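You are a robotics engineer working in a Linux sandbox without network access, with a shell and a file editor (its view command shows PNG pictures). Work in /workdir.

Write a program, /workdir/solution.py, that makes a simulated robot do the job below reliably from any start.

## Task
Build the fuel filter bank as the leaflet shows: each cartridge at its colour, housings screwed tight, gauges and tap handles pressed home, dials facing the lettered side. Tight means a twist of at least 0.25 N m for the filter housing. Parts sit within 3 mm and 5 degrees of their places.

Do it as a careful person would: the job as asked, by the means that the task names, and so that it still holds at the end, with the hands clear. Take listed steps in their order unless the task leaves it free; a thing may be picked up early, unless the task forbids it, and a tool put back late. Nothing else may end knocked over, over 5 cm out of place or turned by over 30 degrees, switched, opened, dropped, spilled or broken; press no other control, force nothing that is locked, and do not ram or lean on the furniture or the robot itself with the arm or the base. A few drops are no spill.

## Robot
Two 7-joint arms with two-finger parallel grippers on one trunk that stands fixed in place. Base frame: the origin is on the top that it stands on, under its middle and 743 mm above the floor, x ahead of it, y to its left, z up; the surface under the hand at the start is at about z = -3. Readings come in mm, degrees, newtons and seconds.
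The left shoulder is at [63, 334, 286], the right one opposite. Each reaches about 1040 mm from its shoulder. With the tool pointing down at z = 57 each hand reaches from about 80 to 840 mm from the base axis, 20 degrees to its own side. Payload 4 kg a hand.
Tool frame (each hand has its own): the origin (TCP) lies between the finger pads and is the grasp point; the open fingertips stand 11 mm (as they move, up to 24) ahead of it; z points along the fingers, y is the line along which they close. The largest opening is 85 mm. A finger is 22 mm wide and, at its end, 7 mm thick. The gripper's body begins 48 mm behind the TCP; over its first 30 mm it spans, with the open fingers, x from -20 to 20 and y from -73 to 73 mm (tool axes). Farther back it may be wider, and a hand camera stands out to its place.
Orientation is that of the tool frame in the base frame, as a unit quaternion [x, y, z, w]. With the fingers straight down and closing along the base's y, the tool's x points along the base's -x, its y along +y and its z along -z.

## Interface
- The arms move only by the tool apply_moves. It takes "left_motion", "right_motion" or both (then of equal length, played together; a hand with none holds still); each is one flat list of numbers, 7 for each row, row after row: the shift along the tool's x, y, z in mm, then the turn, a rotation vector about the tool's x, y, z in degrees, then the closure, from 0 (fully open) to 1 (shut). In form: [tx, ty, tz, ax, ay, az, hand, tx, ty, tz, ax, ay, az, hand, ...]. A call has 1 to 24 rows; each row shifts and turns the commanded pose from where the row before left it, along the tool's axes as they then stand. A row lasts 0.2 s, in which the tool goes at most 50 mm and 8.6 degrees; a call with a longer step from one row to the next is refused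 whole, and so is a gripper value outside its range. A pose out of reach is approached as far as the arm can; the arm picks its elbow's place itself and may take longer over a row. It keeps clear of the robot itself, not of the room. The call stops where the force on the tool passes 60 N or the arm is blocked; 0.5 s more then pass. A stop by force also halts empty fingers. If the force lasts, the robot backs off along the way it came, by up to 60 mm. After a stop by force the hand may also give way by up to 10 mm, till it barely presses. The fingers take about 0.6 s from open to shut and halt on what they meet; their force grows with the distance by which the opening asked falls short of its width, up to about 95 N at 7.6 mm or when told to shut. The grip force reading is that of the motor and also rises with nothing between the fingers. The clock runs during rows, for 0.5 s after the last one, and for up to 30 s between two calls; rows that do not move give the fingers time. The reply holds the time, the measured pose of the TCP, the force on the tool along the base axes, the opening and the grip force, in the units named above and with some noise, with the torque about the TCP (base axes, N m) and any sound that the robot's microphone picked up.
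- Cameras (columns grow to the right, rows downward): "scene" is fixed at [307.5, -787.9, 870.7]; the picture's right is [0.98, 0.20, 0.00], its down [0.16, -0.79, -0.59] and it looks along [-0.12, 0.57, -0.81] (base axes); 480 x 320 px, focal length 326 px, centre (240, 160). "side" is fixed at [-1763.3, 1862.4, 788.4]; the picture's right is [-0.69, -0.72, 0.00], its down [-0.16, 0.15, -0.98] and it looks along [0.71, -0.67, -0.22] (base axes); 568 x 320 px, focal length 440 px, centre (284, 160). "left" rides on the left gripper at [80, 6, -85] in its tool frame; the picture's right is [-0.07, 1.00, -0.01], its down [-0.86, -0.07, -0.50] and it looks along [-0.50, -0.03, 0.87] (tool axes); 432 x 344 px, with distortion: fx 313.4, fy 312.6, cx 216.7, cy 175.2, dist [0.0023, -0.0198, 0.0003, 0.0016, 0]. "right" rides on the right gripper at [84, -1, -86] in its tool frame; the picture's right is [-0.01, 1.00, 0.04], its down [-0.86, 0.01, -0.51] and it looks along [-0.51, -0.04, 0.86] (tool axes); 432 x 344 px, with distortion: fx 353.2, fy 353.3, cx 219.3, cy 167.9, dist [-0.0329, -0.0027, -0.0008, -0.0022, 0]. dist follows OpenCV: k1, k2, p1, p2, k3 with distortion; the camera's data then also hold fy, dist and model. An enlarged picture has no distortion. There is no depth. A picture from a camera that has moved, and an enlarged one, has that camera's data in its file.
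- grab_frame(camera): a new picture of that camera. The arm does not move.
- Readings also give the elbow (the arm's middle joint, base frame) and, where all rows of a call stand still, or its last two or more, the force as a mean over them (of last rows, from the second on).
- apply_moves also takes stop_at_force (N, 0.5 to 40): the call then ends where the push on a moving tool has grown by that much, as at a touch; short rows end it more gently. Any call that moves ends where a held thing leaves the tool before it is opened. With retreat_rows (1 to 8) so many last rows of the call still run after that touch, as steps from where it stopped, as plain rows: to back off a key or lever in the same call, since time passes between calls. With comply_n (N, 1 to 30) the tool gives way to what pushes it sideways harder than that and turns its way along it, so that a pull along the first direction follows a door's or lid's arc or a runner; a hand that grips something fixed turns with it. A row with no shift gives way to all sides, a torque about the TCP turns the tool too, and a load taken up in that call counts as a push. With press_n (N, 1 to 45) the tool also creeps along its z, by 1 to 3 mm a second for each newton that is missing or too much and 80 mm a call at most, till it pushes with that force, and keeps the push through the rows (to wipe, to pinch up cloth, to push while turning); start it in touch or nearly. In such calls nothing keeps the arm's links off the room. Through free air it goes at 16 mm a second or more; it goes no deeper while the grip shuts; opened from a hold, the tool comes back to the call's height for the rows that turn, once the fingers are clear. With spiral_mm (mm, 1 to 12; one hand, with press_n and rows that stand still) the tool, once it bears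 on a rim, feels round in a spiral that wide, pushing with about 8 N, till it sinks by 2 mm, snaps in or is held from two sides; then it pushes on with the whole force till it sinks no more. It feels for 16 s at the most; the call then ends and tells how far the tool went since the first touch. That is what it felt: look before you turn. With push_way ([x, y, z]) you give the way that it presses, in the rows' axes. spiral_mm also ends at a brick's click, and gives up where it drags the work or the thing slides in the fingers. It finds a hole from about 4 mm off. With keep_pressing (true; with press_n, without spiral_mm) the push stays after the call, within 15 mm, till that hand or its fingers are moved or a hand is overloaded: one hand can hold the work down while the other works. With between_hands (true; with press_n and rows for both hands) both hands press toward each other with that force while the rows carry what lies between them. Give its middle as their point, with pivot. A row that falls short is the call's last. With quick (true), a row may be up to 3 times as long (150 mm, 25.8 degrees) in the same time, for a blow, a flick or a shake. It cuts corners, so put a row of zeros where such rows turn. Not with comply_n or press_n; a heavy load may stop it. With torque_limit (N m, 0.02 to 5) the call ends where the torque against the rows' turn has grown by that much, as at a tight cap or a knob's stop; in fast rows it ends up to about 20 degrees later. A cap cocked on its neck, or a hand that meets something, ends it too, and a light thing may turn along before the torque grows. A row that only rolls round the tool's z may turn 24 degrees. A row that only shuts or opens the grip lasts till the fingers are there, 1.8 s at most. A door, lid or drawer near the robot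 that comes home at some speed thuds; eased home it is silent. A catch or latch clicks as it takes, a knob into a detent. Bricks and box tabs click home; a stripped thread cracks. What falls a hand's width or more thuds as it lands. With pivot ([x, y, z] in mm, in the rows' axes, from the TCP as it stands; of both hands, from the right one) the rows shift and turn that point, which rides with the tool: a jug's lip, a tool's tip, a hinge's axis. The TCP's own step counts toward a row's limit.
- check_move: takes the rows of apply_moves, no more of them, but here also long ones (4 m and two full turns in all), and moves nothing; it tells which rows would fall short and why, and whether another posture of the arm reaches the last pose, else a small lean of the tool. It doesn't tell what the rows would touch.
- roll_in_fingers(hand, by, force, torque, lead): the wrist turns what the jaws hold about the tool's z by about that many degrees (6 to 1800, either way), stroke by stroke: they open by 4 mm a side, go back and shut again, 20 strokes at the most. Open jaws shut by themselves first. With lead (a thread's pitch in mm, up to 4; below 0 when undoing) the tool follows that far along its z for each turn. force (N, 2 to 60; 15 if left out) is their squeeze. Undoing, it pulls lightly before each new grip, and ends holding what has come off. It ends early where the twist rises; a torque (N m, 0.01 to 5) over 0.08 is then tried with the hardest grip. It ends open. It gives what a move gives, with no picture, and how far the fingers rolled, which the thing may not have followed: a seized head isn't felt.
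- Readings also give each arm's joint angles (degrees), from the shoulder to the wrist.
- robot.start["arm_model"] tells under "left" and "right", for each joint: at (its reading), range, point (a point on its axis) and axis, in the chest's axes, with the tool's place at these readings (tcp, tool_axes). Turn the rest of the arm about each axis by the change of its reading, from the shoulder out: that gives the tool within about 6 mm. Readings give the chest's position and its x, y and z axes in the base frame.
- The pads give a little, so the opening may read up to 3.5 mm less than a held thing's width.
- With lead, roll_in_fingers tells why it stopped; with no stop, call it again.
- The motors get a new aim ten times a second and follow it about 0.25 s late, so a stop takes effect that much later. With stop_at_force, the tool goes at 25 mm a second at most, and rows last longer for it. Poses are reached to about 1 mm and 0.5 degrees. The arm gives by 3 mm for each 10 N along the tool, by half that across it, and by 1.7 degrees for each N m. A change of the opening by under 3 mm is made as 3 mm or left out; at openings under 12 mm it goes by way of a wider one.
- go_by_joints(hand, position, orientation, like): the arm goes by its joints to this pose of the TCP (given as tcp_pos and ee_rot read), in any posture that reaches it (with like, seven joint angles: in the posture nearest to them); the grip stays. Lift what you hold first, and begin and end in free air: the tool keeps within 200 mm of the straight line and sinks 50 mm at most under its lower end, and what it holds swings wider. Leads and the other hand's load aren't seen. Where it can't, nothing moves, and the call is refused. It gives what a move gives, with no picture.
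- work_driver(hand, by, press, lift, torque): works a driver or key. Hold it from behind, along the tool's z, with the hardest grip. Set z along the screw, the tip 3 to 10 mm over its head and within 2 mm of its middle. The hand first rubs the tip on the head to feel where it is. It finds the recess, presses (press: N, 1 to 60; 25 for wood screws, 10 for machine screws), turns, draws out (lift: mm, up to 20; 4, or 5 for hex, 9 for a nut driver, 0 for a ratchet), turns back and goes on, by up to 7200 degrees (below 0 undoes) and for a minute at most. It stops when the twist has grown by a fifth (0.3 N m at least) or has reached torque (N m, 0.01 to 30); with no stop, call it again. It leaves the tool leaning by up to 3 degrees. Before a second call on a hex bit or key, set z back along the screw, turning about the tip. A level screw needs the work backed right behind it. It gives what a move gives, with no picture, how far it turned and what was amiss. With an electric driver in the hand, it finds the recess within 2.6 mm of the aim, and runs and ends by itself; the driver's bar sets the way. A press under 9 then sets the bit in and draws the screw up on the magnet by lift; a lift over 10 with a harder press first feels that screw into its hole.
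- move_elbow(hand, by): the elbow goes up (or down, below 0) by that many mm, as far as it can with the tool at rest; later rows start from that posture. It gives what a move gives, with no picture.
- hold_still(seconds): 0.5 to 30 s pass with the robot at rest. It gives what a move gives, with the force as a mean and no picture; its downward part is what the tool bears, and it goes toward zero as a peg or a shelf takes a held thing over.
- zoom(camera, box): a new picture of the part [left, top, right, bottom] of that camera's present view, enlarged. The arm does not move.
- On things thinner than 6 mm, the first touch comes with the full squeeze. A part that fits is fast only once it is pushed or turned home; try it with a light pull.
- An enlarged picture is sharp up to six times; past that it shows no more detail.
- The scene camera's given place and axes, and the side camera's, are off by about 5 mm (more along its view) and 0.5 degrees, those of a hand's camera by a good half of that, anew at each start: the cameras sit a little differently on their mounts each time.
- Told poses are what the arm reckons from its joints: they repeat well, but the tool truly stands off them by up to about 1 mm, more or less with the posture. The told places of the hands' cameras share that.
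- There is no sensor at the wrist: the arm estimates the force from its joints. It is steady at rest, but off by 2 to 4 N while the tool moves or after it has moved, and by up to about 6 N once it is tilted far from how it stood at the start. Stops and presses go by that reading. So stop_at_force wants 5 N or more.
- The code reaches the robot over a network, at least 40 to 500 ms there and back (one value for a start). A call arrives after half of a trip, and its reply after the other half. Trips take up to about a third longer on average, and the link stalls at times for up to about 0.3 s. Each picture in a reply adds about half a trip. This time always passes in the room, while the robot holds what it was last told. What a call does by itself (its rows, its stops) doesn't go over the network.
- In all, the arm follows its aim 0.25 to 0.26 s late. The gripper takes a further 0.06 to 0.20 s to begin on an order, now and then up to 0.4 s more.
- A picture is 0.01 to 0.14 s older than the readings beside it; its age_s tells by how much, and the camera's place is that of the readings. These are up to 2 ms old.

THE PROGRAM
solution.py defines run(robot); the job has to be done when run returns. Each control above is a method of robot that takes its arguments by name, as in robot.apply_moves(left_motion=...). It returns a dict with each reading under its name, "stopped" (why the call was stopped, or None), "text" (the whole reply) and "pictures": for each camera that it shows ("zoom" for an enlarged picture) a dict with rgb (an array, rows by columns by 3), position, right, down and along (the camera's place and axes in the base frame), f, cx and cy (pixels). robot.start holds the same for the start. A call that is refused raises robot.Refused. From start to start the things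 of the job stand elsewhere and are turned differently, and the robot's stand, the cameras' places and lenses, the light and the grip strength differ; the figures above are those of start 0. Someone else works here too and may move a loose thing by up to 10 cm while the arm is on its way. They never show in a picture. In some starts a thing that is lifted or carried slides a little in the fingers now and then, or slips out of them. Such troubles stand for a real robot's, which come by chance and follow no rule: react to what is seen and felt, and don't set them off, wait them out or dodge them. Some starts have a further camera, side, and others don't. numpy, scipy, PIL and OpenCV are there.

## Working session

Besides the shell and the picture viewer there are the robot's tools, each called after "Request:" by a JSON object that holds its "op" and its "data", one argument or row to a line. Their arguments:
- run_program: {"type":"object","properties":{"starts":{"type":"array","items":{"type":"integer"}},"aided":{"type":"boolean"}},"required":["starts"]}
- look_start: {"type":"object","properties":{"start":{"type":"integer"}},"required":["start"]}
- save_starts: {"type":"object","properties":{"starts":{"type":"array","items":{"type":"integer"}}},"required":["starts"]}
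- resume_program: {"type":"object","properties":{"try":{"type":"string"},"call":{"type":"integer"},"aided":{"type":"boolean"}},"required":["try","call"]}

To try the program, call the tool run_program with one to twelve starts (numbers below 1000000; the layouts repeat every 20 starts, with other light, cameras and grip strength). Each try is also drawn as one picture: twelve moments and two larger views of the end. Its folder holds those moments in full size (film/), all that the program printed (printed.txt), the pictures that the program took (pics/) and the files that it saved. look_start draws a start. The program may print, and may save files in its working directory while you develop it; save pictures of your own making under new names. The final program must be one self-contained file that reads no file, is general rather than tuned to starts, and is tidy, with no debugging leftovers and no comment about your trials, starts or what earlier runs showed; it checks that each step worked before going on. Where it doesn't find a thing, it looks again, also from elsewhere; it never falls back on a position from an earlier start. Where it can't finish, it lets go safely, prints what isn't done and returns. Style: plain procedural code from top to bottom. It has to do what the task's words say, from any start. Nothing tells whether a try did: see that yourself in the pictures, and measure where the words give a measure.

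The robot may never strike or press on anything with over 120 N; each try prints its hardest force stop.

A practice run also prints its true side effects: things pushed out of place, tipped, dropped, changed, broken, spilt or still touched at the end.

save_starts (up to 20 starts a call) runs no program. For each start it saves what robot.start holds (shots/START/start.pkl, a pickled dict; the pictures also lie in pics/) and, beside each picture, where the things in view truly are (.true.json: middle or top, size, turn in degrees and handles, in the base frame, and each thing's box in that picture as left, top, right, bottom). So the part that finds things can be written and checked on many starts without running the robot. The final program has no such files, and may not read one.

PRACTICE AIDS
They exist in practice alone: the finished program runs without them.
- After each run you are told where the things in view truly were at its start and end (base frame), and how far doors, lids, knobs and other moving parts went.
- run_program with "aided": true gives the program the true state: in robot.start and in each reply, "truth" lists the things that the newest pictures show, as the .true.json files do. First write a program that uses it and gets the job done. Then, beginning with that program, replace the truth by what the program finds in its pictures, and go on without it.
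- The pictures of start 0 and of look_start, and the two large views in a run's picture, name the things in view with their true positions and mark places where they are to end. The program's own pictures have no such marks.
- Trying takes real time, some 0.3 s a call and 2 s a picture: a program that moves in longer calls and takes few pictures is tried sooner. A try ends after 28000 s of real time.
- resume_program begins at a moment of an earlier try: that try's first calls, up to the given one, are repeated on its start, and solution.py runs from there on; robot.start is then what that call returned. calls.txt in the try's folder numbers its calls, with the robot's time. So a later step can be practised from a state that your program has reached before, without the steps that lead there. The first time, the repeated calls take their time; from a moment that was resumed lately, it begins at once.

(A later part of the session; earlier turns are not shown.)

```bash
cd /workdir && cat src/p5_plan.py src/p7_job.py
```

```text
# ---------------------------------------------------------------- choosing how to hold a part

# How each kind is held while it is fitted: the height of the grip on the part, the width there, and how far
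# the fingertips reach below that height.
TOP_HOLDS = {"tube": (54.5, 17.0, 11), "cartridge": (55.5, 32.7, 10), "plug": (20.3, 14.0, 4.2),
             "housing": (85.0, 47.5, 11), "handle": (17.0, 15.0, 8), "gauge": (44.0, 17.8, 9)}

# The turns about its axis that make no difference to a fitted part.
SEAT_TURNS = {"handle": (0, 180), "gauge": (0,)}
ANY_TURN = tuple(range(0, 360, 15))

# Holds for handing a part over or moving it, the best first: height, width, how far the fingertips must pass the
# part's axis, turns about that axis, angles between the hand and that axis, and turns of the hold about the part's y.
ACROSS, FROM_ABOVE, FROM_BELOW = (90, 105, 75, 120, 60, 135), (0, 15, 30), (180, 165, 150)
ALONG_X, ALONG_Y, SQUARE, END_TO_END = (90, 270), (0, 180), (0,), (90,)
SIDE_HOLDS = {
    "ring": [],
    "tube": [(20, 17.0, 1.5, ANY_TURN, ACROSS, SQUARE), (32.7, 65.5, 3, ALONG_X, ACROSS, END_TO_END)],
    "cartridge": [(20, 32.7, 3, ANY_TURN, ACROSS, SQUARE), (32.7, 65.5, 5, ALONG_X, ACROSS, END_TO_END)],
    "plug": [(10, 30.6, 2, ANY_TURN, ACROSS, SQUARE), (5, 11.6, 1, ANY_TURN, FROM_BELOW, SQUARE)],
    "housing": [(42, 47.0, 5, ANY_TURN, ACROSS, SQUARE), (22, 47.0, 5, ANY_TURN, ACROSS, SQUARE),
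                (13, 47.5, 5, ANY_TURN, FROM_BELOW, SQUARE)],
    "handle": [(17, 42.4, -1, ALONG_X, ACROSS + FROM_BELOW + FROM_ABOVE, SQUARE), (1, 15.0, -2, ALONG_X, (90,), SQUARE),
               (12.5, 25.1, 2, ALONG_X, ACROSS, END_TO_END), (5, 15.0, 2, ALONG_Y, FROM_BELOW, SQUARE)],
    "gauge": [(41.7, 38.9, -3, ALONG_X, ACROSS, (0, 12, -12, 24, -24, 36, -36)),
              (10.5, 15.8, 1.5, ANY_TURN, (90,), SQUARE), (30.6, 61.1, 2, ALONG_X, ACROSS, END_TO_END)],
}

APPROACH, LIFT, WAITING = 60.0, 100.0, 35.0


def make_hold(point, width, spin, tilt, depth, slack):
    """A hold: the tool's pose in the part's frame, the width held, and the opening with which the hand comes."""
    width *= W["scale"]
    pose = turn(z=spin) @ shift(*point) @ turn(y=180 + tilt) @ shift(z=depth - tip_reach(width))
    return {"pose": pose, "width": width, "open": min(width + slack, FULL_OPENING), "tilt": tilt, "spin": spin}


def depth_for(drop, tilt):
    """How far leaning fingers go past a point when their rounded corners end so far below it."""
    return (drop - 4.6 - 6.3 * abs(np.sin(np.radians(tilt)))) / np.cos(np.radians(tilt)) + 4.6


def on_corner(tilt, width):
    """The pose of a hand that has its fingertips at the origin; if it leans, their lower corners."""
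    return turn(y=180 + tilt) @ shift(10.9 * np.sign(tilt), 0, -tip_reach(width))


def ring_holds(slack):
    """Pinches of a ring's wall by the corners of leaning fingers: a finger's whole width would wedge in the ring."""
    width, radius = 5 * W["scale"], 22 * W["scale"]
    return [{"pose": turn(z=spin) @ shift(1.5, side * radius, 0.4) @ on_corner(tilt, width), "width": width,
             "open": width + slack, "tilt": tilt, "spin": spin, "top": True}
            for tilt, spin, side in itertools.product((32, 40, 47), ANY_TURN, (-1, 1))]


def top_holds(kind, slack):
    """Holds with which a part can be fitted. Leaning fingers take a low part with their lower corners."""
    if kind == "ring":
        return ring_holds(slack)
    height, width, drop = TOP_HOLDS[kind]
    holds, spins = [], (0, 180) if kind in SEAT_TURNS else ANY_TURN
    for tilt, spin in itertools.product((0, 6, -6, 12, -12, 24, -24, 36, -36), spins):
        point = (-0.24 * tilt if drop < 5 else 0, 0, height * W["scale"])
        holds.append(dict(make_hold(point, width, spin, tilt, depth_for(drop * W["scale"], tilt), slack), top=True))
    return holds


def side_holds(kind, slack, pose):
    """Side holds of a part that lies in this pose: as deep as the floor under it allows, and shallower."""
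    lowest = corners_of(placed(W["shapes"][kind], pose))[:, 2].min()
    holds = []
    for rank, (height, width, least, spins, tilts, rolls) in enumerate(SIDE_HOLDS[kind]):
        for spin, tilt, side, rolled in itertools.product(spins, tilts, (1, -1), rolls):
            hold = make_hold((0, 0, 0), width, spin, side * tilt, 0, slack)
            grip = shift(z=height * W["scale"]) @ turn(y=rolled) @ hold["pose"]
            if slant(pose @ grip) < 50:
                grip = grip @ shift(5 * (pose @ grip)[2, 0])
                tips = min(apply(pose @ grip, hand_skin(round(hold[gap])))[:, 2].min() for gap in ("width", "open"))
                deepest = min((tips - lowest - 2.2) / -(pose @ grip)[2, 2], 5 if tilt > 140 and kind == "plug" else 13)
                holds += [dict(hold, pose=grip @ shift(z=depth), top=False, rank=rank + abs(rolled) / 30 + step)
                          for step, depth in enumerate(np.arange(deepest, least, -3))]
    return holds


def pushing_holds(kind, width):
    """Ways to set the fingertips on a part's top; leaning fingers do it with their lower corners."""
    return [{"pose": shift(2 * np.sign(tilt), 0, height_of(kind)) @ on_corner(tilt, width), "width": width,
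             "open": width, "tilt": tilt, "turns": (0, 180) if kind in SEAT_TURNS else ANY_TURN}
            for tilt in (0, 6, -6, 12, -12, 18, -18)]


def hand_clearance(pose, hold, solids, limit=9.0):
    """The room round a hand that comes to this pose, shuts on the hold and rises."""
    wide, shut = hand_skin(round(hold["open"])), hand_skin(round(hold["width"]))
    for points in ([apply(pose, shut)] + [apply(pose @ shift(z=-back), wide) for back in (0, 20, 40, APPROACH)]
                   + [apply(shift(z=up) @ pose, shut) for up in (30, 65, LIFT)]):
        limit = clearance(points, solids, limit)
        if limit < 0:
            break
    return limit


def seat_plan(hand, part, hold):
    """The cheapest way for this hand to fit the part with this hold, or None."""
    kind, seat = part["kind"], part["seat"]
    solids = obstacles(but=part)
    points = hand_skin(round(min(hold["open"], hold["width"] + 12)))
    options = []
    for spin in hold.get("turns") or SEAT_TURNS.get(kind, ANY_TURN):
        pose = shift(z=seat["let_go"]) @ seat["pose"] @ turn(z=spin) @ hold["pose"]
        outward = pose[:3, 3] - WRIST_TO_TCP * pose[:3, 2] - SHOULDERS[hand]
        twist = abs((heading(pose[:3, 0]) - heading(outward) + 180) % 360 - 180)
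        along_bank = abs(pose[:3, 0] @ W["bank"][:3, 0]) if kind not in SEAT_TURNS else 0
        unwanted = abs((spin - hold.get("best_turn", spin) + 90) % 180 - 90)
        options.append((0.1 * twist + 25 * along_bank + 3 * unwanted + 0.2 * max(0, 300 - norm(outward)), spin, pose))
    for cost, spin, pose in sorted(options, key=lambda option: option[0]):
        if clearance(apply(shift(z=4) @ pose, points), solids, 2) < 1.5:
            continue
        angles = posture_for(hand, [shift(z=seat["mouths"][0] + WAITING) @ pose, pose])
        if angles is not None:
            return {"cost": cost + 2.5 * abs(hold["tilt"]), "goal": seat["pose"] @ turn(z=spin), "angles": angles}
    return None


def meeting_places(giver, part, hold, taken):
    """Poses of the part at which the hands could meet, each from its own side; low over free bench comes first."""
    ways = {giver: hold["pose"][:3, 2], OTHER[giver]: taken["pose"][:3, 2]}
    sideways = ways["right"] - ways["left"]
    downward = ways["right"] + ways["left"] - 0.01 * hold["pose"][:3, 0]
    centred = inv(frame(taken["pose"][:3, 3], sideways, downward))
    solids, places = obstacles(but=part), []
    for x, y in itertools.product((250, 330, 410), (0, -90, 90)):
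        crowding = 80 - clearance(np.array([[x, y, W["bench"] + 30]]), solids, 80)
        for z, spin, lean in itertools.product((130, 200, 280), (0, -25, 25), (0, 30)):
            pose = shift(x, y, z) @ turn(z=spin) @ turn(y=-lean) @ frame((0, 0, 0), (0, 1, 0), -UP) @ centred
            places.append((crowding + 0.4 * z + abs(spin) + lean + 0.1 * abs(y) + 0.1 * abs(x - 380), pose))
    return [pose for _, pose in sorted(places, key=lambda place: place[0])]


def handover_plan(giver, part, hold):
    """How the other hand can take the part by its top from this hold and fit it, or None."""
    taker, solids = OTHER[giver], obstacles(but=part)
    giving = placed(hand_shape(hold["width"]), hold["pose"])
    options = []
    for taken in top_holds(part["kind"], 16):
        if abs(taken["tilt"]) <= 12 and taken["spin"] % 30 == hold["spin"] % 30 or part["kind"] in SEAT_TURNS:
            points = apply(taken["pose"], hand_skin(round(taken["open"])))
            gap = clearance(points, giving, 15)
            facing = taken["pose"][:3, 0] @ hold["pose"][:3, 2]
            if gap > 3:
                options.append((2.5 * abs(taken["tilt"]) - 3 * gap + 10 * abs(facing), taken))
    for cost, taken in sorted(options, key=lambda option: option[0])[:10]:
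        fitting = seat_plan(taker, part, taken)
        if not fitting:
            continue
        for place in meeting_places(giver, part, hold, taken)[:60]:
            ways = {giver: [place @ hold["pose"] @ shift(z=-back) for back in (0, APPROACH)],
                    taker: [place @ taken["pose"] @ shift(z=-back) for back in (APPROACH, 0)]}
            points = np.vstack([apply(pose, hand_skin(60)) for poses in ways.values() for pose in poses])
            if clearance(points, solids, 30) < 30 or points[:, 2].min() < W["bench"] + 40:
                continue
            angles = {hand: posture_for(hand, poses) for hand, poses in ways.items()}
            if all(a is not None for a in angles.values()):
                return {"cost": 130 + cost + fitting["cost"], "hold": taken, "angles": angles}
    return None


def equal_poses(part):
    """The part's pose, and that with its ends swapped where they are alike; x lies level where any turn will do."""
    poses = [part["pose"]]
    if part["kind"] in ("ring", "tube", "cartridge"):
        poses.append(swapped(part))
    if part["kind"] not in SEAT_TURNS:
        poses = [frame(p[:3, 3], p[:3, 2], np.cross(UP, p[:3, 2]) + (1e-4, 0, 0)) for p in poses]
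    return poses


def pick_plan(part):
    """The cheapest hand and hold with which the part can be picked up and brought to its seat, or None."""
    kind, solids, options = part["kind"], obstacles(but=part), []
    around, foot = beside(part), corners_of(shape_of(part))[:, 2].min()
    for pose, slack in itertools.product(equal_poses(part), (8,) if kind == "ring" else (16, 7)):
        for hold in top_holds(kind, slack) + side_holds(kind, slack, pose):
            lean = slant(pose @ hold["pose"])
            cost = lean + (16 - slack) + (0 if hold["top"] else 20 * hold["rank"])
            if lean < 50:
                options.append((cost + (2.5 * abs(hold["tilt"]) if hold["top"] else 85), cost, pose, hold))
    best, onward = None, {}
    for least, cost, pose, hold in sorted(options, key=lambda option: option[0]):
        if best and least > best["cost"] - 10:
            break
        at = pose @ hold["pose"]
        gap = hand_clearance(at, hold, around)
        squeeze = 5 * (9 - gap) + 15 * sum(norm(turn_of(inv(at) @ tried)) < 20 for tried in part["tried"])
        if gap < 1 or best and least + squeeze > best["cost"] - 10:
            continue
        points = apply(at, hand_skin(round(hold["width"])))
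        if points[:, 2].min() < min(W["bench"], foot) or clearance(points, solids, 1) < 0:
            continue
        for hand in HANDS:
            angles = posture_for(hand, [at @ shift(z=-APPROACH), at, shift(z=LIFT) @ at])
            if angles is None:
                continue
            total = least + squeeze
            if part["seat"]:
                key = (hand, *inv(hold["pose"])[:3, 1 if kind in SEAT_TURNS else 2:].round(2).flat)
                if key not in onward:
                    onward[key] = (seat_plan if hold["top"] else handover_plan)(hand, part, hold)
                if not onward[key]:
                    continue
                following = onward[key]["angles"] if hold["top"] else onward[key]["angles"][hand]
                total = cost + squeeze + onward[key]["cost"] + 0.08 * np.abs(angles - following).max()
            if not best or total < best["cost"]:
                best = {"cost": total, "part": part, "hand": hand, "hold": hold, "pose": pose, "angles": angles}
    return best


def drag_plan(part):
    """How leaning fingertips can pinch a part just as it lies and draw it out to more room, or None."""
    corners, points, solids, options = corners_of(shape_of(part)), skin(shape_of(part)), beside(part), []
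    foot, room = shift(*middle_of(part)[:2], corners[:, 2].min() + 1), clearance(points, solids, 40)
    for spin, length in itertools.product(range(0, 360, 10), (30, 50, 70)):
        track = foot @ turn(z=spin)
        across = apply(inv(track), corners)[:, 1]
        hold = {"width": 0.7 * np.ptp(across), "open": np.ptp(across) + 8}
        rooms = [clearance(points + step * track[:3, 0], solids, 40) for step in range(10, length + 1, 10)]
        if hold["open"] > FULL_OPENING or min(rooms) < min(room, 2) or rooms[-1] < room + 10:
            continue
        for overlap, tilt in itertools.product((14, 10, 7, 4, 2), (-12, -26, -33, 47, 55)):
            grip = (shift(21.8 * np.cos(np.radians(tilt)) - overlap, (across.min() + across.max()) / 2)
                    @ turn(z=180 * (tilt < 0)) @ on_corner(tilt, hold["width"]))
            poses = [track @ shift(step) @ grip for step in (0, length / 2, length)]
            repeats = sum(norm(turn_of(inv(poses[0]) @ tried)) < 20 for tried in part["tried"])
            options.append((hold["open"] + 30 * repeats - 5 * overlap - rooms[-1], hold, poses))
    for _, hold, poses in sorted(options, key=lambda option: option[0]):
        if all(hand_clearance(pose, hold, solids) > 0.5 for pose in poses):
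            for hand in HANDS:
                angles = posture_for(hand, [poses[0] @ shift(z=-APPROACH), *poses, poses[-1] @ shift(z=-APPROACH)])
                if angles is not None:
                    return {"part": part, "hand": hand, "hold": hold, "poses": poses, "angles": angles}
    return None



# ---------------------------------------------------------------- the job

ATTEMPTS = 15


def list_seats():
    """The seats in the leaflet's order. Mouths are the heights above a seat at which its part enters something."""
    scale, top = W["scale"], BOSS_HEIGHT + 65.5

    def seat(kind, at, height, mouths, colour=None):
        return {"kind": kind, "colour": colour, "part": None, "home": False, "attempts": 0,
                "mouths": [(mouth - height) * scale for mouth in mouths],
                "let_go": mouths[0] * scale - 5 if kind == "ring" else 0.0,
                "pose": W["bank"] @ shift(*at[:2, 3] * scale, height * scale)}

    return ([seat("ring", at, 0, [33]) for at in STATIONS]
            + [seat("tube", at, BOSS_HEIGHT, [33]) for at in STATIONS]
            + [seat("cartridge", at, BOSS_HEIGHT, [top], colour) for at, colour in zip(STATIONS, W["labels"])]
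            + [seat("plug", at, top - 11.2, [top]) for at in STATIONS]
            + [seat("housing", at, 3.6, [top + 4, BOSS_HEIGHT]) for at in STATIONS]
            + [seat("handle", at, TAP_HEIGHT, [22.8], colour) for at, colour in zip(TAPS, ("red", "green"))]
            + [seat("gauge", at, 2.0, [SOCKET_HEIGHT]) for at in SOCKETS])


def free_hands():
    """Puts down what a hand still holds, and notes where a part has slipped out."""
    for hand in HANDS:
        part = W["held"][hand]
        if part:
            pause()
            if is_holding(hand):
                put_down(hand)
                continue
            part["pose"] = held_pose(hand)
            W["held"][hand] = None
            if part["seat"] and off_seat(part["pose"], part["seat"]) < 8:
                leave_on_seat(part)
            else:
                forget(part)


def best_pick(parts, seat):
    for part in parts:
        part["seat"] = seat
    return min(filter(None, map(pick_plan, parts)), key=lambda plan: plan["cost"], default=None)


def rearrange(wanted):
    """Moves a wanted part, or else the nearest part that crowds one, to free bench."""
    def nearness(part):
        return min(norm(middle_of(part) - middle_of(other)) for other in wanted)

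    for part in wanted:
        if not inspect(part):
            return forget(part)
    for part in sorted(loose_parts(), key=nearness):
        plan = nearness(part) < 150 and best_pick([part], None)
        if plan:
            pick_up(plan, wary=False)
            return put_down(plan["hand"])
        plan = nearness(part) == 0 and drag_plan(part)
        if plan:
            return drag_out(plan)


def fill(seat):
    """Makes one attempt to fit a part to a seat."""
    free_hands()
    if not seat["part"]:
        if W["lost_at"] or not loose_parts(seat):
            search()
        if not loose_parts(seat):
            seat["attempts"] = ATTEMPTS
            raise Setback("none is to be found")
        wanted = [part for part in loose_parts(seat) if off_seat(part["pose"], seat) < 25] or loose_parts(seat)
        plan = best_pick(wanted, seat)
        if not plan:
            return rearrange(wanted)
        pick_up(plan, wary=seat["attempts"] <= 2)
        if not plan["hold"]["top"]:
            hand_over(plan["hand"])
        insert(plan["hand"] if plan["hold"]["top"] else OTHER[plan["hand"]])
    secure(seat["part"])
    seat["home"] = True


def build(seats):
    """Always works on the first seat whose part is not home, trying anew after a setback. Returns the seats left."""
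    while (left := [seat for seat in seats if not seat["home"]]) and left[0]["attempts"] < ATTEMPTS:
        left[0]["attempts"] += 1
        try:
            fill(left[0])
        except Setback as trouble:
            print(f"Setback with a {left[0]['kind']}: {trouble}.")
    return left


def stand_clear():
    """Frees the hands and draws both arms back from the work."""
    try:
        free_hands()
        for hand in HANDS:
            any(travel(hand, parked) for parked in parkings(hand, (0, 30, -30)))
    except Setback as trouble:
        print(f"The hands could not be drawn back: {trouble}.")


def begin(robot):
    W.update(robot=robot, now=robot.start, bench=-3.0, scale=1.0, shapes=SHAPES, parts=[], lost_at=[], fixtures=[],
             tray=[], held=dict.fromkeys(HANDS), closure=dict.fromkeys(HANDS, 1.0), grey={}, snapped=False,
             lens_error=dict.fromkeys(HANDS, np.eye(4)), mounts={hand: [] for hand in HANDS})
    W["aim"] = {hand: tool(hand) for hand in HANDS}


def run(robot):
    begin(robot)
    try:
        survey()
    except Setback as trouble:
        print(f"Nothing is fitted: {trouble}.")
        return
    left = build(list_seats())
    stand_clear()
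    names = [" ".join(filter(None, sort_of(seat)[::-1])) for seat in left]
    print(f"Not done: {', '.join(names)}." if left else "The filter bank is built.")
```

```bash
cd /workdir && cat src/p6_hand.py
```

```text
# ---------------------------------------------------------------- picking up, handing over, putting down

# How much narrower than a part the fingers are told to be, which sets the force of the grip.
SQUEEZE = {"ring": 3, "tube": 3, "cartridge": 2.5, "plug": 4, "housing": 4, "handle": 8, "gauge": 8}


def held_pose(hand):
    return tool(hand) @ W["held"][hand]["in_hand"]


def present_hold(part):
    return dict(part["hold"], pose=inv(part["in_hand"]))


def fit_in_hand(hand, own, aside=()):
    """The held part's pose in the tool's frame, by the hand's own view and views from aside, and how well it fits."""
    part, pads = W["held"][hand], (0, 0, tip_reach(opening(hand)) - 6)
    shape = W["shapes"][part["kind"]]

    def pose_at(values):
        return nudge(part["in_hand"], values, pads)

    def seen_from(view, solids, screens=()):
        at = inv(eye_of(view)) @ tool(hand)
        return solids, view, lambda values: at @ shift(*values[6:]) @ pose_at(values), screens_in(view, screens)

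    terms = [(shape, own, lambda values: tool_in_camera(hand) @ pose_at(values),
              placed(own["fingers"], tool_in_camera(hand)))] + [seen_from(view, shape) for view in aside]
    if part["kind"] == "gauge" and part["hold"]["top"]:
        # Only the stem tells how far the round body has pivoted between the pads, so it counts double.
        terms += 2 * [seen_from(view, shape[:2], shape_of(part, held_pose(hand))[2:]) for view in aside]
    firm, slid = np.array([(1.5, 0.4, 2, 1, 3, 1, 0.4, 0.4, 0.4), (5, 0.4, 6, 1, 12, 1, 0.4, 0.4, 0.4)])
    if part["kind"] == "ring":
        firm[:4] = slid[:4] = 4, 0.6, 3, 8
    trials = [(firm, FINE, STILL, 0), (firm, WIDE, STILL, 0.03)]
    trials += [(slid, WIDE, (off, 0, ahead, 0, tilt, 0), 0.15)
               for tilt, ahead, off in itertools.product((0, 12, -12, 25, -25), (0, 5, 11, -5), (0, 6, -6))]
    best, pose = -1, None
    for spread, reaches, guess, handicap in trials:
        if best < 0.85 - handicap:
            values, shares = fit(terms, spread, reaches, (*guess, 0, 0, 0))
            if np.mean(shares) - handicap > best:
                best, pose = np.mean(shares) - handicap, pose_at(values)
                kept = values, shares
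    note("in hand", terms, *kept)
    return pose, best


def measure_in_hand(hand, also=np.zeros((0, 3)), doubtful=False):
    """Measures how the held part sits in the fingers; in doubt the other hand looks too.

    Returns the hand's own view, which also shows the further points.
    """
    part = W["held"][hand]
    pause()
    require(is_holding(hand), f"the {part['kind']} slipped out")
    corners = corners_of(shape_of(part, held_pose(hand)))
    view = look(hand, np.vstack([corners, also]), 16)
    pose, share = fit_in_hand(hand, view)
    if doubtful or share < 0.5 or norm((pose - part["in_hand"])[:3, 3]) > (8 if part["kind"] == "ring" else 3):
        aside = view_of(corners.mean(0), 280, points=corners, margin=20, leans=(60, 72, 48),
                        bearings=heading(tool(hand)[:3, 1]) + BOTH_SIDES)
        make_room(hand, [joints(hand)], 200)
        require(is_holding(hand), f"the {part['kind']} slipped out")
        pose, share = fit_in_hand(hand, view, aside)
    require(share > 0.42, f"the {part['kind']} is not clearly seen in the fingers")
    part["in_hand"] = pose
    return view


def take(hand, part, hold):
    """Closes in on a part from where the hand waits and grips it. Backs off again if that fails."""
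    waiting, goal = W["aim"][hand], part["pose"] @ hold["pose"]
    if not (feel_to(hand, goal @ shift(z=-30)) or feel_to(hand, goal)):
        settle(hand, goal)
    if apart(tool(hand), goal) < 2.5:
        if part["kind"] == "ring":
            feel_to(hand, shift(z=-2.2) @ W["aim"][hand], 1)
            glide(hand, sunk(hand, 0.4))
            log("ring depth", np.round(tool(hand)[:3, 3] - goal[:3, 3], 1))
        set_opening(hand, hold["width"] - SQUEEZE[part["kind"]])
        if is_holding(hand) and opening(hand) < hold["width"] + 3.5:
            part.update(hold=hold, in_hand=inv(tool(hand)) @ part["pose"])
            part["in_hand"][1, 3] = inv(hold["pose"])[1, 3]
            W["held"] = {hand: part, OTHER[hand]: None}
            return
        set_opening(hand, hold["open"])
    glide_freely(hand, waiting, 15)
    raise Setback(f"the {hand} hand missed the {part['kind']}")


def clings(hand, ring):
    """Whether a ring that was let go is seen to hang on the inner finger."""
    ring = dict(ring, pose=tool(hand) @ ring["in_hand"])
    pause()
    view = look(hand, corners_of(shape_of(ring)))
    _, share = refine(ring, [view], (1, 1, 2, 5, 2, 0.01), WIDE)
    note_part("clings", ring, view, _, share)
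    log("clings", round(share, 2), np.round(_[:3, 3] - ring["pose"][:3, 3], 1))
    return share > 0.55


def strip_off(hand, ring):
    """Gets a clinging ring off the finger by nudging it against a side of the bank, just above the bench."""
    if ring["done"]:
        ring["done"], ring["seat"]["part"] = False, None
    scale, grip = W["scale"], inv(ring["in_hand"])
    grip = turn(z=90 - heading(-ring["in_hand"][1, 3] * grip[:3, 1])) @ grip
    lying = [solid for part in loose_parts() if part is not ring for solid in shape_of(part)]
    points = np.vstack([hand_skin(round(opening(hand))), skin(shape_of(ring, ring["in_hand"]))])
    for x, spin in itertools.product((0, 38, -38, 76, -76, 114, -114), (0, 180)):
        place = W["bank"] @ turn(z=spin) @ shift(x * scale, 68 * scale, (7.5 - BANK_HEIGHT) * scale)
        way = [place @ shift(0, y, z) @ grip for y, z in ((4, APPROACH), (4, 0), (-12, 0), (-12, APPROACH))]
        if clearance(place[None, :3, 3], lying, 35) < 35 or clearance(apply(way[1], points), obstacles(ring), 1) < 1:
            continue
        angles = posture_for(hand, way)
        if angles is None:
            continue
        require(travel(hand, angles, way[1:]), f"the {hand} arm has no clear way")
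        if not feel_to(hand, way[1]):
            feel_to(hand, way[2], 2)
        glide_freely(hand, way[3], 15)
        ring.update(pose=place @ shift(z=-5), tried=[])
        if not clings(hand, ring):
            return
    forget(ring)


def let_go(hand, hold):
    """Opens the fingers and draws the hand back."""
    part, W["held"][hand], width = W["held"][hand], None, opening(hand)
    set_opening(hand, min(hold["open"], hold["width"] + 12))
    glide_freely(hand, tool(hand) @ shift(z=-APPROACH), 15)
    if part and part["kind"] == "ring":
        part["in_hand"][1, 3] += np.sign(part["in_hand"][1, 3]) * (opening(hand) - width) / 2
        if clings(hand, part):
            strip_off(hand, part)
            raise Setback("the ring clung to a finger")


def wait_at(hand, angles, hold, then=()):
    """Takes an empty hand to where it waits before a hold, and opens it for that hold."""
    set_opening(hand, min(opening(hand), hold["open"] - 8))
    require(travel(hand, angles, then), f"the {hand} arm has no clear way")
    set_opening(hand, hold["open"])
    pause()


def pick_up(plan, wary):
    """Picks a part up, after checking that it still lies there; if wary, that its neighbours do too."""
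    part, hand, hold = plan["part"], plan["hand"], plan["hold"]
    part["pose"] = plan["pose"]
    part["tried"].append(part["pose"] @ hold["pose"])
    wait_at(hand, plan["angles"], hold, part["tried"][-1:])
    views = [prepare(look(hand), W["leaflet"]), look(hand, corners_of(shape_of(part)))]
    if confirm(part, views) > 0.5:
        gone = vanished(views[:1], but=part) if wary else []
    else:
        gone = [part]
    for lost in gone:
        forget(lost)
    require(not gone, "a part is no longer where it was")
    gap = hand_clearance(part["pose"] @ hold["pose"], hold, beside(part))
    require(gap > -0.5 and apart(part["pose"], plan["pose"]) < 15, "a part lies otherwise than it seemed")
    take(hand, part, hold)
    glide_freely(hand, shift(z=LIFT) @ W["aim"][hand], 15)
    measure_in_hand(hand)


def drag_out(plan):
    """Draws a part along the bench. It may turn in the pinch, so it has to be looked for afterwards."""
    part, hand, hold, poses = plan["part"], plan["hand"], plan["hold"], plan["poses"]
    part["tried"].append(poses[0])
    wait_at(hand, plan["angles"], hold, poses)
    feel_to(hand, poses[0])
    for width in np.arange(hold["open"] - 8, 6, -3.5):
        if not is_holding(hand):
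            set_opening(hand, width)
    if not feel_to(hand, shift(z=2) @ W["aim"][hand]):
        feel_to(hand, shift(z=2) @ poses[-1])
    part["pose"] = tool(hand) @ inv(poses[0]) @ part["pose"]
    forget(part)
    set_opening(hand, hold["open"])
    glide_freely(hand, tool(hand) @ shift(z=-APPROACH), 15)


def hand_over(giver):
    """Lets the other hand take the held part by its top."""
    part, taker = W["held"][giver], OTHER[giver]
    for _ in range(3):
        hold = present_hold(part)
        plan = handover_plan(giver, part, hold)
        require(plan and travel(giver, plan["angles"][giver]), "the hands cannot meet")
        measure_in_hand(giver)
        if apart(hold["pose"], inv(part["in_hand"])) < 3:
            break
    wait_at(taker, plan["angles"][taker], plan["hold"])
    require(is_holding(giver), f"the {part['kind']} slipped out")
    part["pose"] = held_pose(giver)
    pose, share = refine(part, [look(taker, corners_of(shape_of(part)))], (1, 1, 1, 1, 1, 1), WIDE)
    log("handover", round(share, 2), np.round(pose[:3, 3] - part["pose"][:3, 3], 1))
    if share > 0.5:
        part["pose"] = pose
    take(taker, part, plan["hold"])
    let_go(giver, hold)
    measure_in_hand(taker)


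def free_places(hand):
    """Joint angles from which the held part can be lowered onto free bench; between the hands comes first."""
    part, solids = W["held"][hand], obstacles()
    rests = [poses[0] for poses, _ in resting_poses(part["kind"], rare=True)]
    rest = min(rests, key=lambda pose: slant(pose @ inv(part["in_hand"])))
    spots = grid(range(150, 520, 25), W["bank"][1, 3] + np.arange(-500, 501, 25), W["bench"])
    spots = [spot for spot in spots if clearance(spot[None], solids, 75) >= 75]
    for spot in sorted(spots, key=lambda spot: norm(spot[:2] - (380, W["bank"][1, 3] / 3)))[:40]:
        for spin in (0, 45, -45, 90, -90, 135, -135, 180):
            pose = turn(z=spin) @ rest
            corners = corners_of(shape_of(part, pose))
            goal = shift(*spot - (*corners[:, :2].mean(0), corners[:, 2].min())) @ pose @ inv(part["in_hand"])
            if slant(goal) < 55 and hand_clearance(goal, part["hold"], solids) > 5:
                angles = posture_for(hand, [shift(z=APPROACH) @ goal, goal])
                if angles is not None:
                    yield angles


def put_down(hand):
    """Lowers the held part till it touches, on free bench if there is a way to some, and lets it go."""
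    part = W["held"][hand]
    for angles in itertools.islice(free_places(hand), 4):
        if travel(hand, angles):
            break
    height = corners_of(shape_of(part, held_pose(hand)))[:, 2].min() - W["bench"]
    feel_to(hand, shift(z=-height - 2) @ W["aim"][hand])
    part.update(pose=held_pose(hand), tried=[])
    let_go(hand, part["hold"])


# ---------------------------------------------------------------- fitting a part

# Heights above its seat: over the first a part is caught at the mouth, and under the second it may be let go.
CAUGHT = {"tube": 10, "cartridge": 50, "plug": 8.7, "housing": 8, "handle": 7.5, "gauge": 7.9}
ENTERED = {"ring": 3, "tube": 10, "cartridge": 60, "plug": 5, "housing": 8.6, "handle": 5, "gauge": 5}

# The push, in N, that a part gets while it is still held.
FIRST_PUSH = {"plug": 45, "handle": 32, "gauge": 32}
PUSH_OPENING = {"ring": 41, "cartridge": 19}
TIGHT, PITCH, STROKE = 0.5, 2.0, 45.0


def bring_over_seat(hand):
    """Carries the held part to above its seat. Returns the tool's pose at which the part would sit in the seat."""
    part = W["held"][hand]
    for _ in range(3):
        hold = present_hold(part)
        plan = seat_plan(hand, part, hold)
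        require(plan and travel(hand, plan["angles"], [plan["goal"] @ hold["pose"]]), "there is no way to the seat")
        view = measure_in_hand(hand, corners_of(shape_of(part, plan["goal"])), doubtful=part["kind"] == "gauge")
        if apart(hold["pose"], inv(part["in_hand"])) < 3:
            break
    fitted = [other for other in W["parts"] if other["done"]]
    tubes = [p for p in fitted if p["kind"] == "tube" and off_seat(p["pose"], part["seat"]) < 5]
    marks = placed(scaled(BANK_EDGES, W["scale"]), W["bank"]) + [solid for p in fitted for solid in shape_of(p)]
    offset = np.zeros(3)
    for shape, screens, spread in [(marks, [], 0.7)] + [(shape_of(tube), beside(tube), 0.25) for tube in tubes]:
        term = (shape, view, lambda values: inv(eye_of(view)) @ shift(*offset + values),
                screens_in(view, placed(screens, shift(z=-1)) + shape_of(part, held_pose(hand))))
        values, (share,) = fit([term], (spread, spread, spread / 3), FINE)
        note("seat", [term], values, [share])
        offset = offset + values * (share > 0.4)
    if part["kind"] == "cartridge" and share < 0.4:
        tubes[0]["seat"]["home"] = False
        raise Setback("its tube is not seen")
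    return shift(*offset) @ plan["goal"] @ inv(part["in_hand"])


def lower(hand, goal, seat):
    """Moves down toward the goal, carefully through each mouth of the seat, till something stops the hand."""
    for mouth in seat["mouths"]:
        if feel_to(hand, shift(z=mouth + 3) @ goal):
            return
        settle(hand, shift(z=mouth + 3) @ goal)
        if feel_to(hand, shift(z=max(-9, seat["let_go"] - mouth - 3)) @ W["aim"][hand], 1.2):
            return
    if not seat["let_go"] and feel_to(hand, shift(z=-1) @ goal, 3) and tool(hand)[2, 3] > goal[2, 3] + 15:
        pause()
        feel_to(hand, shift(z=-1) @ goal, 1.5)


def insert(hand):
    """Sets the held part into its seat and lets it go."""
    part = W["held"][hand]
    kind, seat, W["snapped"] = part["kind"], part["seat"], False
    for _ in range(3):
        goal = bring_over_seat(hand)

        def height():
            return tool(hand)[2, 3] - goal[2, 3] - seat["let_go"]

        lower(hand, goal, seat)
        log("lowered", kind, np.round(tool(hand)[:3, 3] - goal[:3, 3], 1))
        pause()
        if is_holding(hand) and kind != "ring" and height() < seat["mouths"][-1] + 2:
            if height() > CAUGHT[kind] * W["scale"]:
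                press(hand, 8 if kind == "cartridge" else 12, spiral_mm=3)
            if kind in FIRST_PUSH or height() > ENTERED[kind] * W["scale"]:
                press(hand, FIRST_PUSH.get(kind, 6))
            log("pushed", kind, np.round(tool(hand)[:3, 3] - goal[:3, 3], 1))
        if height() < ENTERED[kind] * W["scale"] or not is_holding(hand):
            leave_on_seat(part)
            return let_go(hand, part["hold"])
        glide_freely(hand, shift(z=seat["mouths"][0] + WAITING) @ goal, 15)
        measure_in_hand(hand, doubtful=True)
    raise Setback(f"the {kind} does not go into its seat")


def off_seat(pose, seat):
    return norm((pose - seat["pose"])[:2, 3])


def leave_on_seat(part):
    part.update(pose=part["seat"]["pose"], done=True)
    part["seat"]["part"] = part


def find_on_seat(part, view):
    """The pose in which a view shows the part on its seat, a little above it or hanging on a boss; or None."""
    starts, least, within = [(shift(z=up), 1) for up in (0, 6)], 0.55, 4
    if part["kind"] == "ring":
        starts += [(shift(z=up), 5) for up in (0, 6, 12)]
        starts += [(turn(z=spin) @ shift(off, 0, up) @ turn(y=tilt), 5) for spin in range(0, 360, 30)
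                   for off, up, tilt in ((0, 6, 12), (2, 10, 22), (6, 10, 24), (10, 10, 24))]
        least, within = 0.65, 15
    results = [refine(part, [view], (0.7, 0.7, 3, tilt, tilt, 2), (12,) + FINE, part["pose"] @ start)
               for start, tilt in starts]
    pose, share = max(results, key=lambda result: result[1])
    note_part("on seat", part, view, pose, share)
    log("on seat", part["kind"], np.round(pose[:3, 3] - part["pose"][:3, 3], 1), np.round(pose[:2, 2], 2), round(share, 2))
    return pose if share > least and off_seat(pose, part["seat"]) < within else None


def check_seat(part):
    """Where the part is seen on its seat, from where the nearest hand stands or else from two sides; or None."""
    corners = corners_of(shape_of(part))
    hand = min(HANDS, key=lambda hand: norm(tool(hand)[:3, 3] - middle_of(part)))
    pause()
    pose = find_on_seat(part, look(hand, corners, 15))
    for bearings in ((180, 135, 225), (0, 45, 315, 90, 270)):
        if pose is None:
            for view in view_of(middle_of(part), 320, points=corners, leans=(22, 12), bearings=bearings):
                pose = find_on_seat(part, view)
    return pose


def unseat(part):
    """Notes that a part is not on its seat: it is loose if it is seen perched near the mouth, and else lost."""
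    seat, views = part["seat"], []
    seat["part"] = None
    part.update(done=False, tried=[], pose=shift(z=seat["mouths"][0]) @ seat["pose"])
    for bearings in ((90, 135, 45), (270, 225, 315)):
        views += view_of(middle_of(part), 320, points=corners_of(shape_of(part)), margin=25, leans=(25, 15),
                         bearings=bearings)
    results = [refine(part, views, (4, 4, 3, 6, 6, 6), WIDE, shift(x, y, z) @ part["pose"])
               for x, y, z in itertools.product(range(-9, 10, 6), range(-9, 10, 6), (0, -6)) if views]
    pose, share = max(results, key=lambda result: result[1], default=(None, 0))
    log("perched", share)
    if share > 0.6:
        part["pose"] = pose
    else:
        forget(part)


def come_over(part, holds):
    """Brings a hand over a part that is on its seat. Returns the hand, the handiest of the holds and its pose."""
    options = []
    for hand, hold in itertools.product(HANDS, holds):
        plan = seat_plan(hand, part, hold)
        if plan:
            cost = plan["cost"] + 18 * abs(hold["tilt"]) + 0.1 * norm(tool(hand)[:3, 3] - middle_of(part))
            options.append((cost, plan, hand, hold))
    require(options, f"no hand reaches the top of the {part['kind']}")
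    _, plan, hand, hold = min(options, key=lambda option: option[0])
    wait_at(hand, plan["angles"], hold, [plan["goal"] @ hold["pose"]])
    return hand, hold, plan["goal"] @ hold["pose"]


def wipe_boss(hand, goal, width, astray):
    """Wipes the fingertips outward over the top of a boss, which draws a ring that hangs so far astray off its rim."""
    set_opening(hand, width - 8 - 2 * np.clip(astray, 2, 8))
    feel_to(hand, goal, 2)
    log("wipe", np.round(tool(hand)[:3, 3] - goal[:3, 3], 1))
    glide(hand, sunk(hand, 2.2))
    set_opening(hand, width)


def push_down(part, newtons, astray=0.0, **wishes):
    """Pushes on a part's top with the fingertips. Returns how far above its seat the part is then felt to be."""
    width = PUSH_OPENING.get(part["kind"], 0) * W["scale"]
    hand, _, goal = come_over(part, [dict(hold, **wishes) for hold in pushing_holds(part["kind"], width)])
    if not feel_to(hand, shift(z=22 if width else 10) @ goal):
        if part["kind"] == "ring":
            wipe_boss(hand, goal, width, astray)
        feel_to(hand, shift(z=-6) @ goal, 2)
    log("touched", part["kind"], np.round(tool(hand)[:3, 3] - goal[:3, 3], 1))
    if newtons > 8 and tool(hand)[2, 3] > goal[2, 3] - 3:
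        press(hand, min(newtons, 45))
        if newtons > 45:
            glide(hand, shift(z=0.3 * (45 - newtons)) @ W["aim"][hand], 0.5)
    height = tool(hand)[2, 3] - goal[2, 3]
    log("felt", part["kind"], np.round(tool(hand)[:3, 3] - goal[:3, 3], 1))
    if width:
        glide(hand, tool(hand))
        set_opening(hand, width + 14)
    glide_freely(hand, shift(z=height + APPROACH) @ goal, 15)
    return height


def roll(hand, hold, by, torque):
    """Turns a housing with an upright hand. Tells whether the twist rose to the torque."""
    for _ in range(4 if by > 0 else 1):
        stopped = call("roll_in_fingers", hand=hand, by=by, force=20 if by > 0 else 40, torque=torque,
                       lead=float(PITCH * np.sign(by)))["stopped"]
        if stopped:
            break
    W["aim"][hand], W["closure"][hand] = tool(hand), 1 - opening(hand) / FULL_OPENING
    set_opening(hand, hold["open"])
    return "torque asked for" in (stopped or "")


def wind(hand, hold, by, torque):
    """Turns a housing with a leaning hand, which swings round it in strokes. Tells whether the twist rose so far."""
    housing, way = W["aim"][hand] @ inv(hold["pose"]), np.sign(by)
    for turned in np.arange(0, 1.5 * by, way * STROKE):
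        level = shift(z=-PITCH * turned / 360) @ housing
        set_opening(hand, hold["open"])
        glide_freely(hand, level @ turn(z=way * STROKE / 2) @ hold["pose"])
        set_opening(hand, hold["width"] - 8)
        stopped = glide(hand, level @ shift(z=-way * 0.5) @ turn(z=-way * STROKE / 2) @ hold["pose"], spin=2,
                        torque_limit=torque)
        log("wind", turned, stopped, W["now"][hand + "_ft_torque"], W["now"][hand + "_ft_force"])
        if stopped:
            break
    set_opening(hand, hold["open"])
    return "torque" in (stopped or "")


def screw_down(part, undo_first):
    """Turns a housing that sits on its thread. Tells whether the twist rose to the tight torque."""
    holds = [hold for hold in top_holds("housing", 12) if hold["spin"] == 0 and abs(hold["tilt"]) <= 12]
    hand, hold, goal = come_over(part, holds)
    require(not feel_to(hand, shift(z=50) @ goal), "something is in the way above the housing")
    pause()
    pose = find_on_seat(part, look(hand, corners_of(shape_of(part)), 15))
    goal = shift(*((0, 0) if pose is None else (pose - part["pose"])[:2, 3]), 6.5) @ goal
    require(not feel_to(hand, goal), "the fingers do not pass the housing")
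    settle(hand, goal)
    twist = wind if hold["tilt"] else roll
    if undo_first:
        twist(hand, hold, -540, 0.9)
    set_opening(hand, hold["width"] - SQUEEZE["housing"])
    press(hand, 8)
    tight = twist(hand, hold, 1440, TIGHT)
    let_go(hand, hold)
    return tight


def secure(part):
    """Checks that a part is on its seat, and presses or screws it home."""
    kind = part["kind"]
    pose = check_seat(part)
    for spin in (0, 90, 45, 135) if kind in ("ring", "tube", "cartridge") else ():
        if pose is None or pose[2, 3] > part["pose"][2, 3] + 2 or norm(pose[:2, 2]) > 0.1:
            if pose is not None and kind == "ring":
                spin = heading(pose[:3, 2] @ part["pose"][:3, :3]) + 90
            push_down(part, 10, 6 if pose is None else off_seat(pose, part["seat"]), best_turn=spin)
            pose = check_seat(part)
    if pose is None:
        unseat(part)
        raise Setback(f"the {kind} is not on its seat")
    if kind == "housing":
        home = any(screw_down(part, undo_first) and push_down(part, 8) < 2 for undo_first in (False, True))
    elif kind in FIRST_PUSH:
        home = (push_down(part, 45) < 1.2 and (kind == "plug" or W["snapped"])) or push_down(part, 54) < 2
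    else:
        home = pose[2, 3] < part["pose"][2, 3] + 3
    require(home, f"the {kind} is not home")
    if kind == "gauge":
        find_dial(part)
        if apart(part["pose"], part["seat"]["pose"]) > 90:
            part["done"], part["seat"]["part"] = False, None
            raise Setback("the dial faces away from the lettered side")
```

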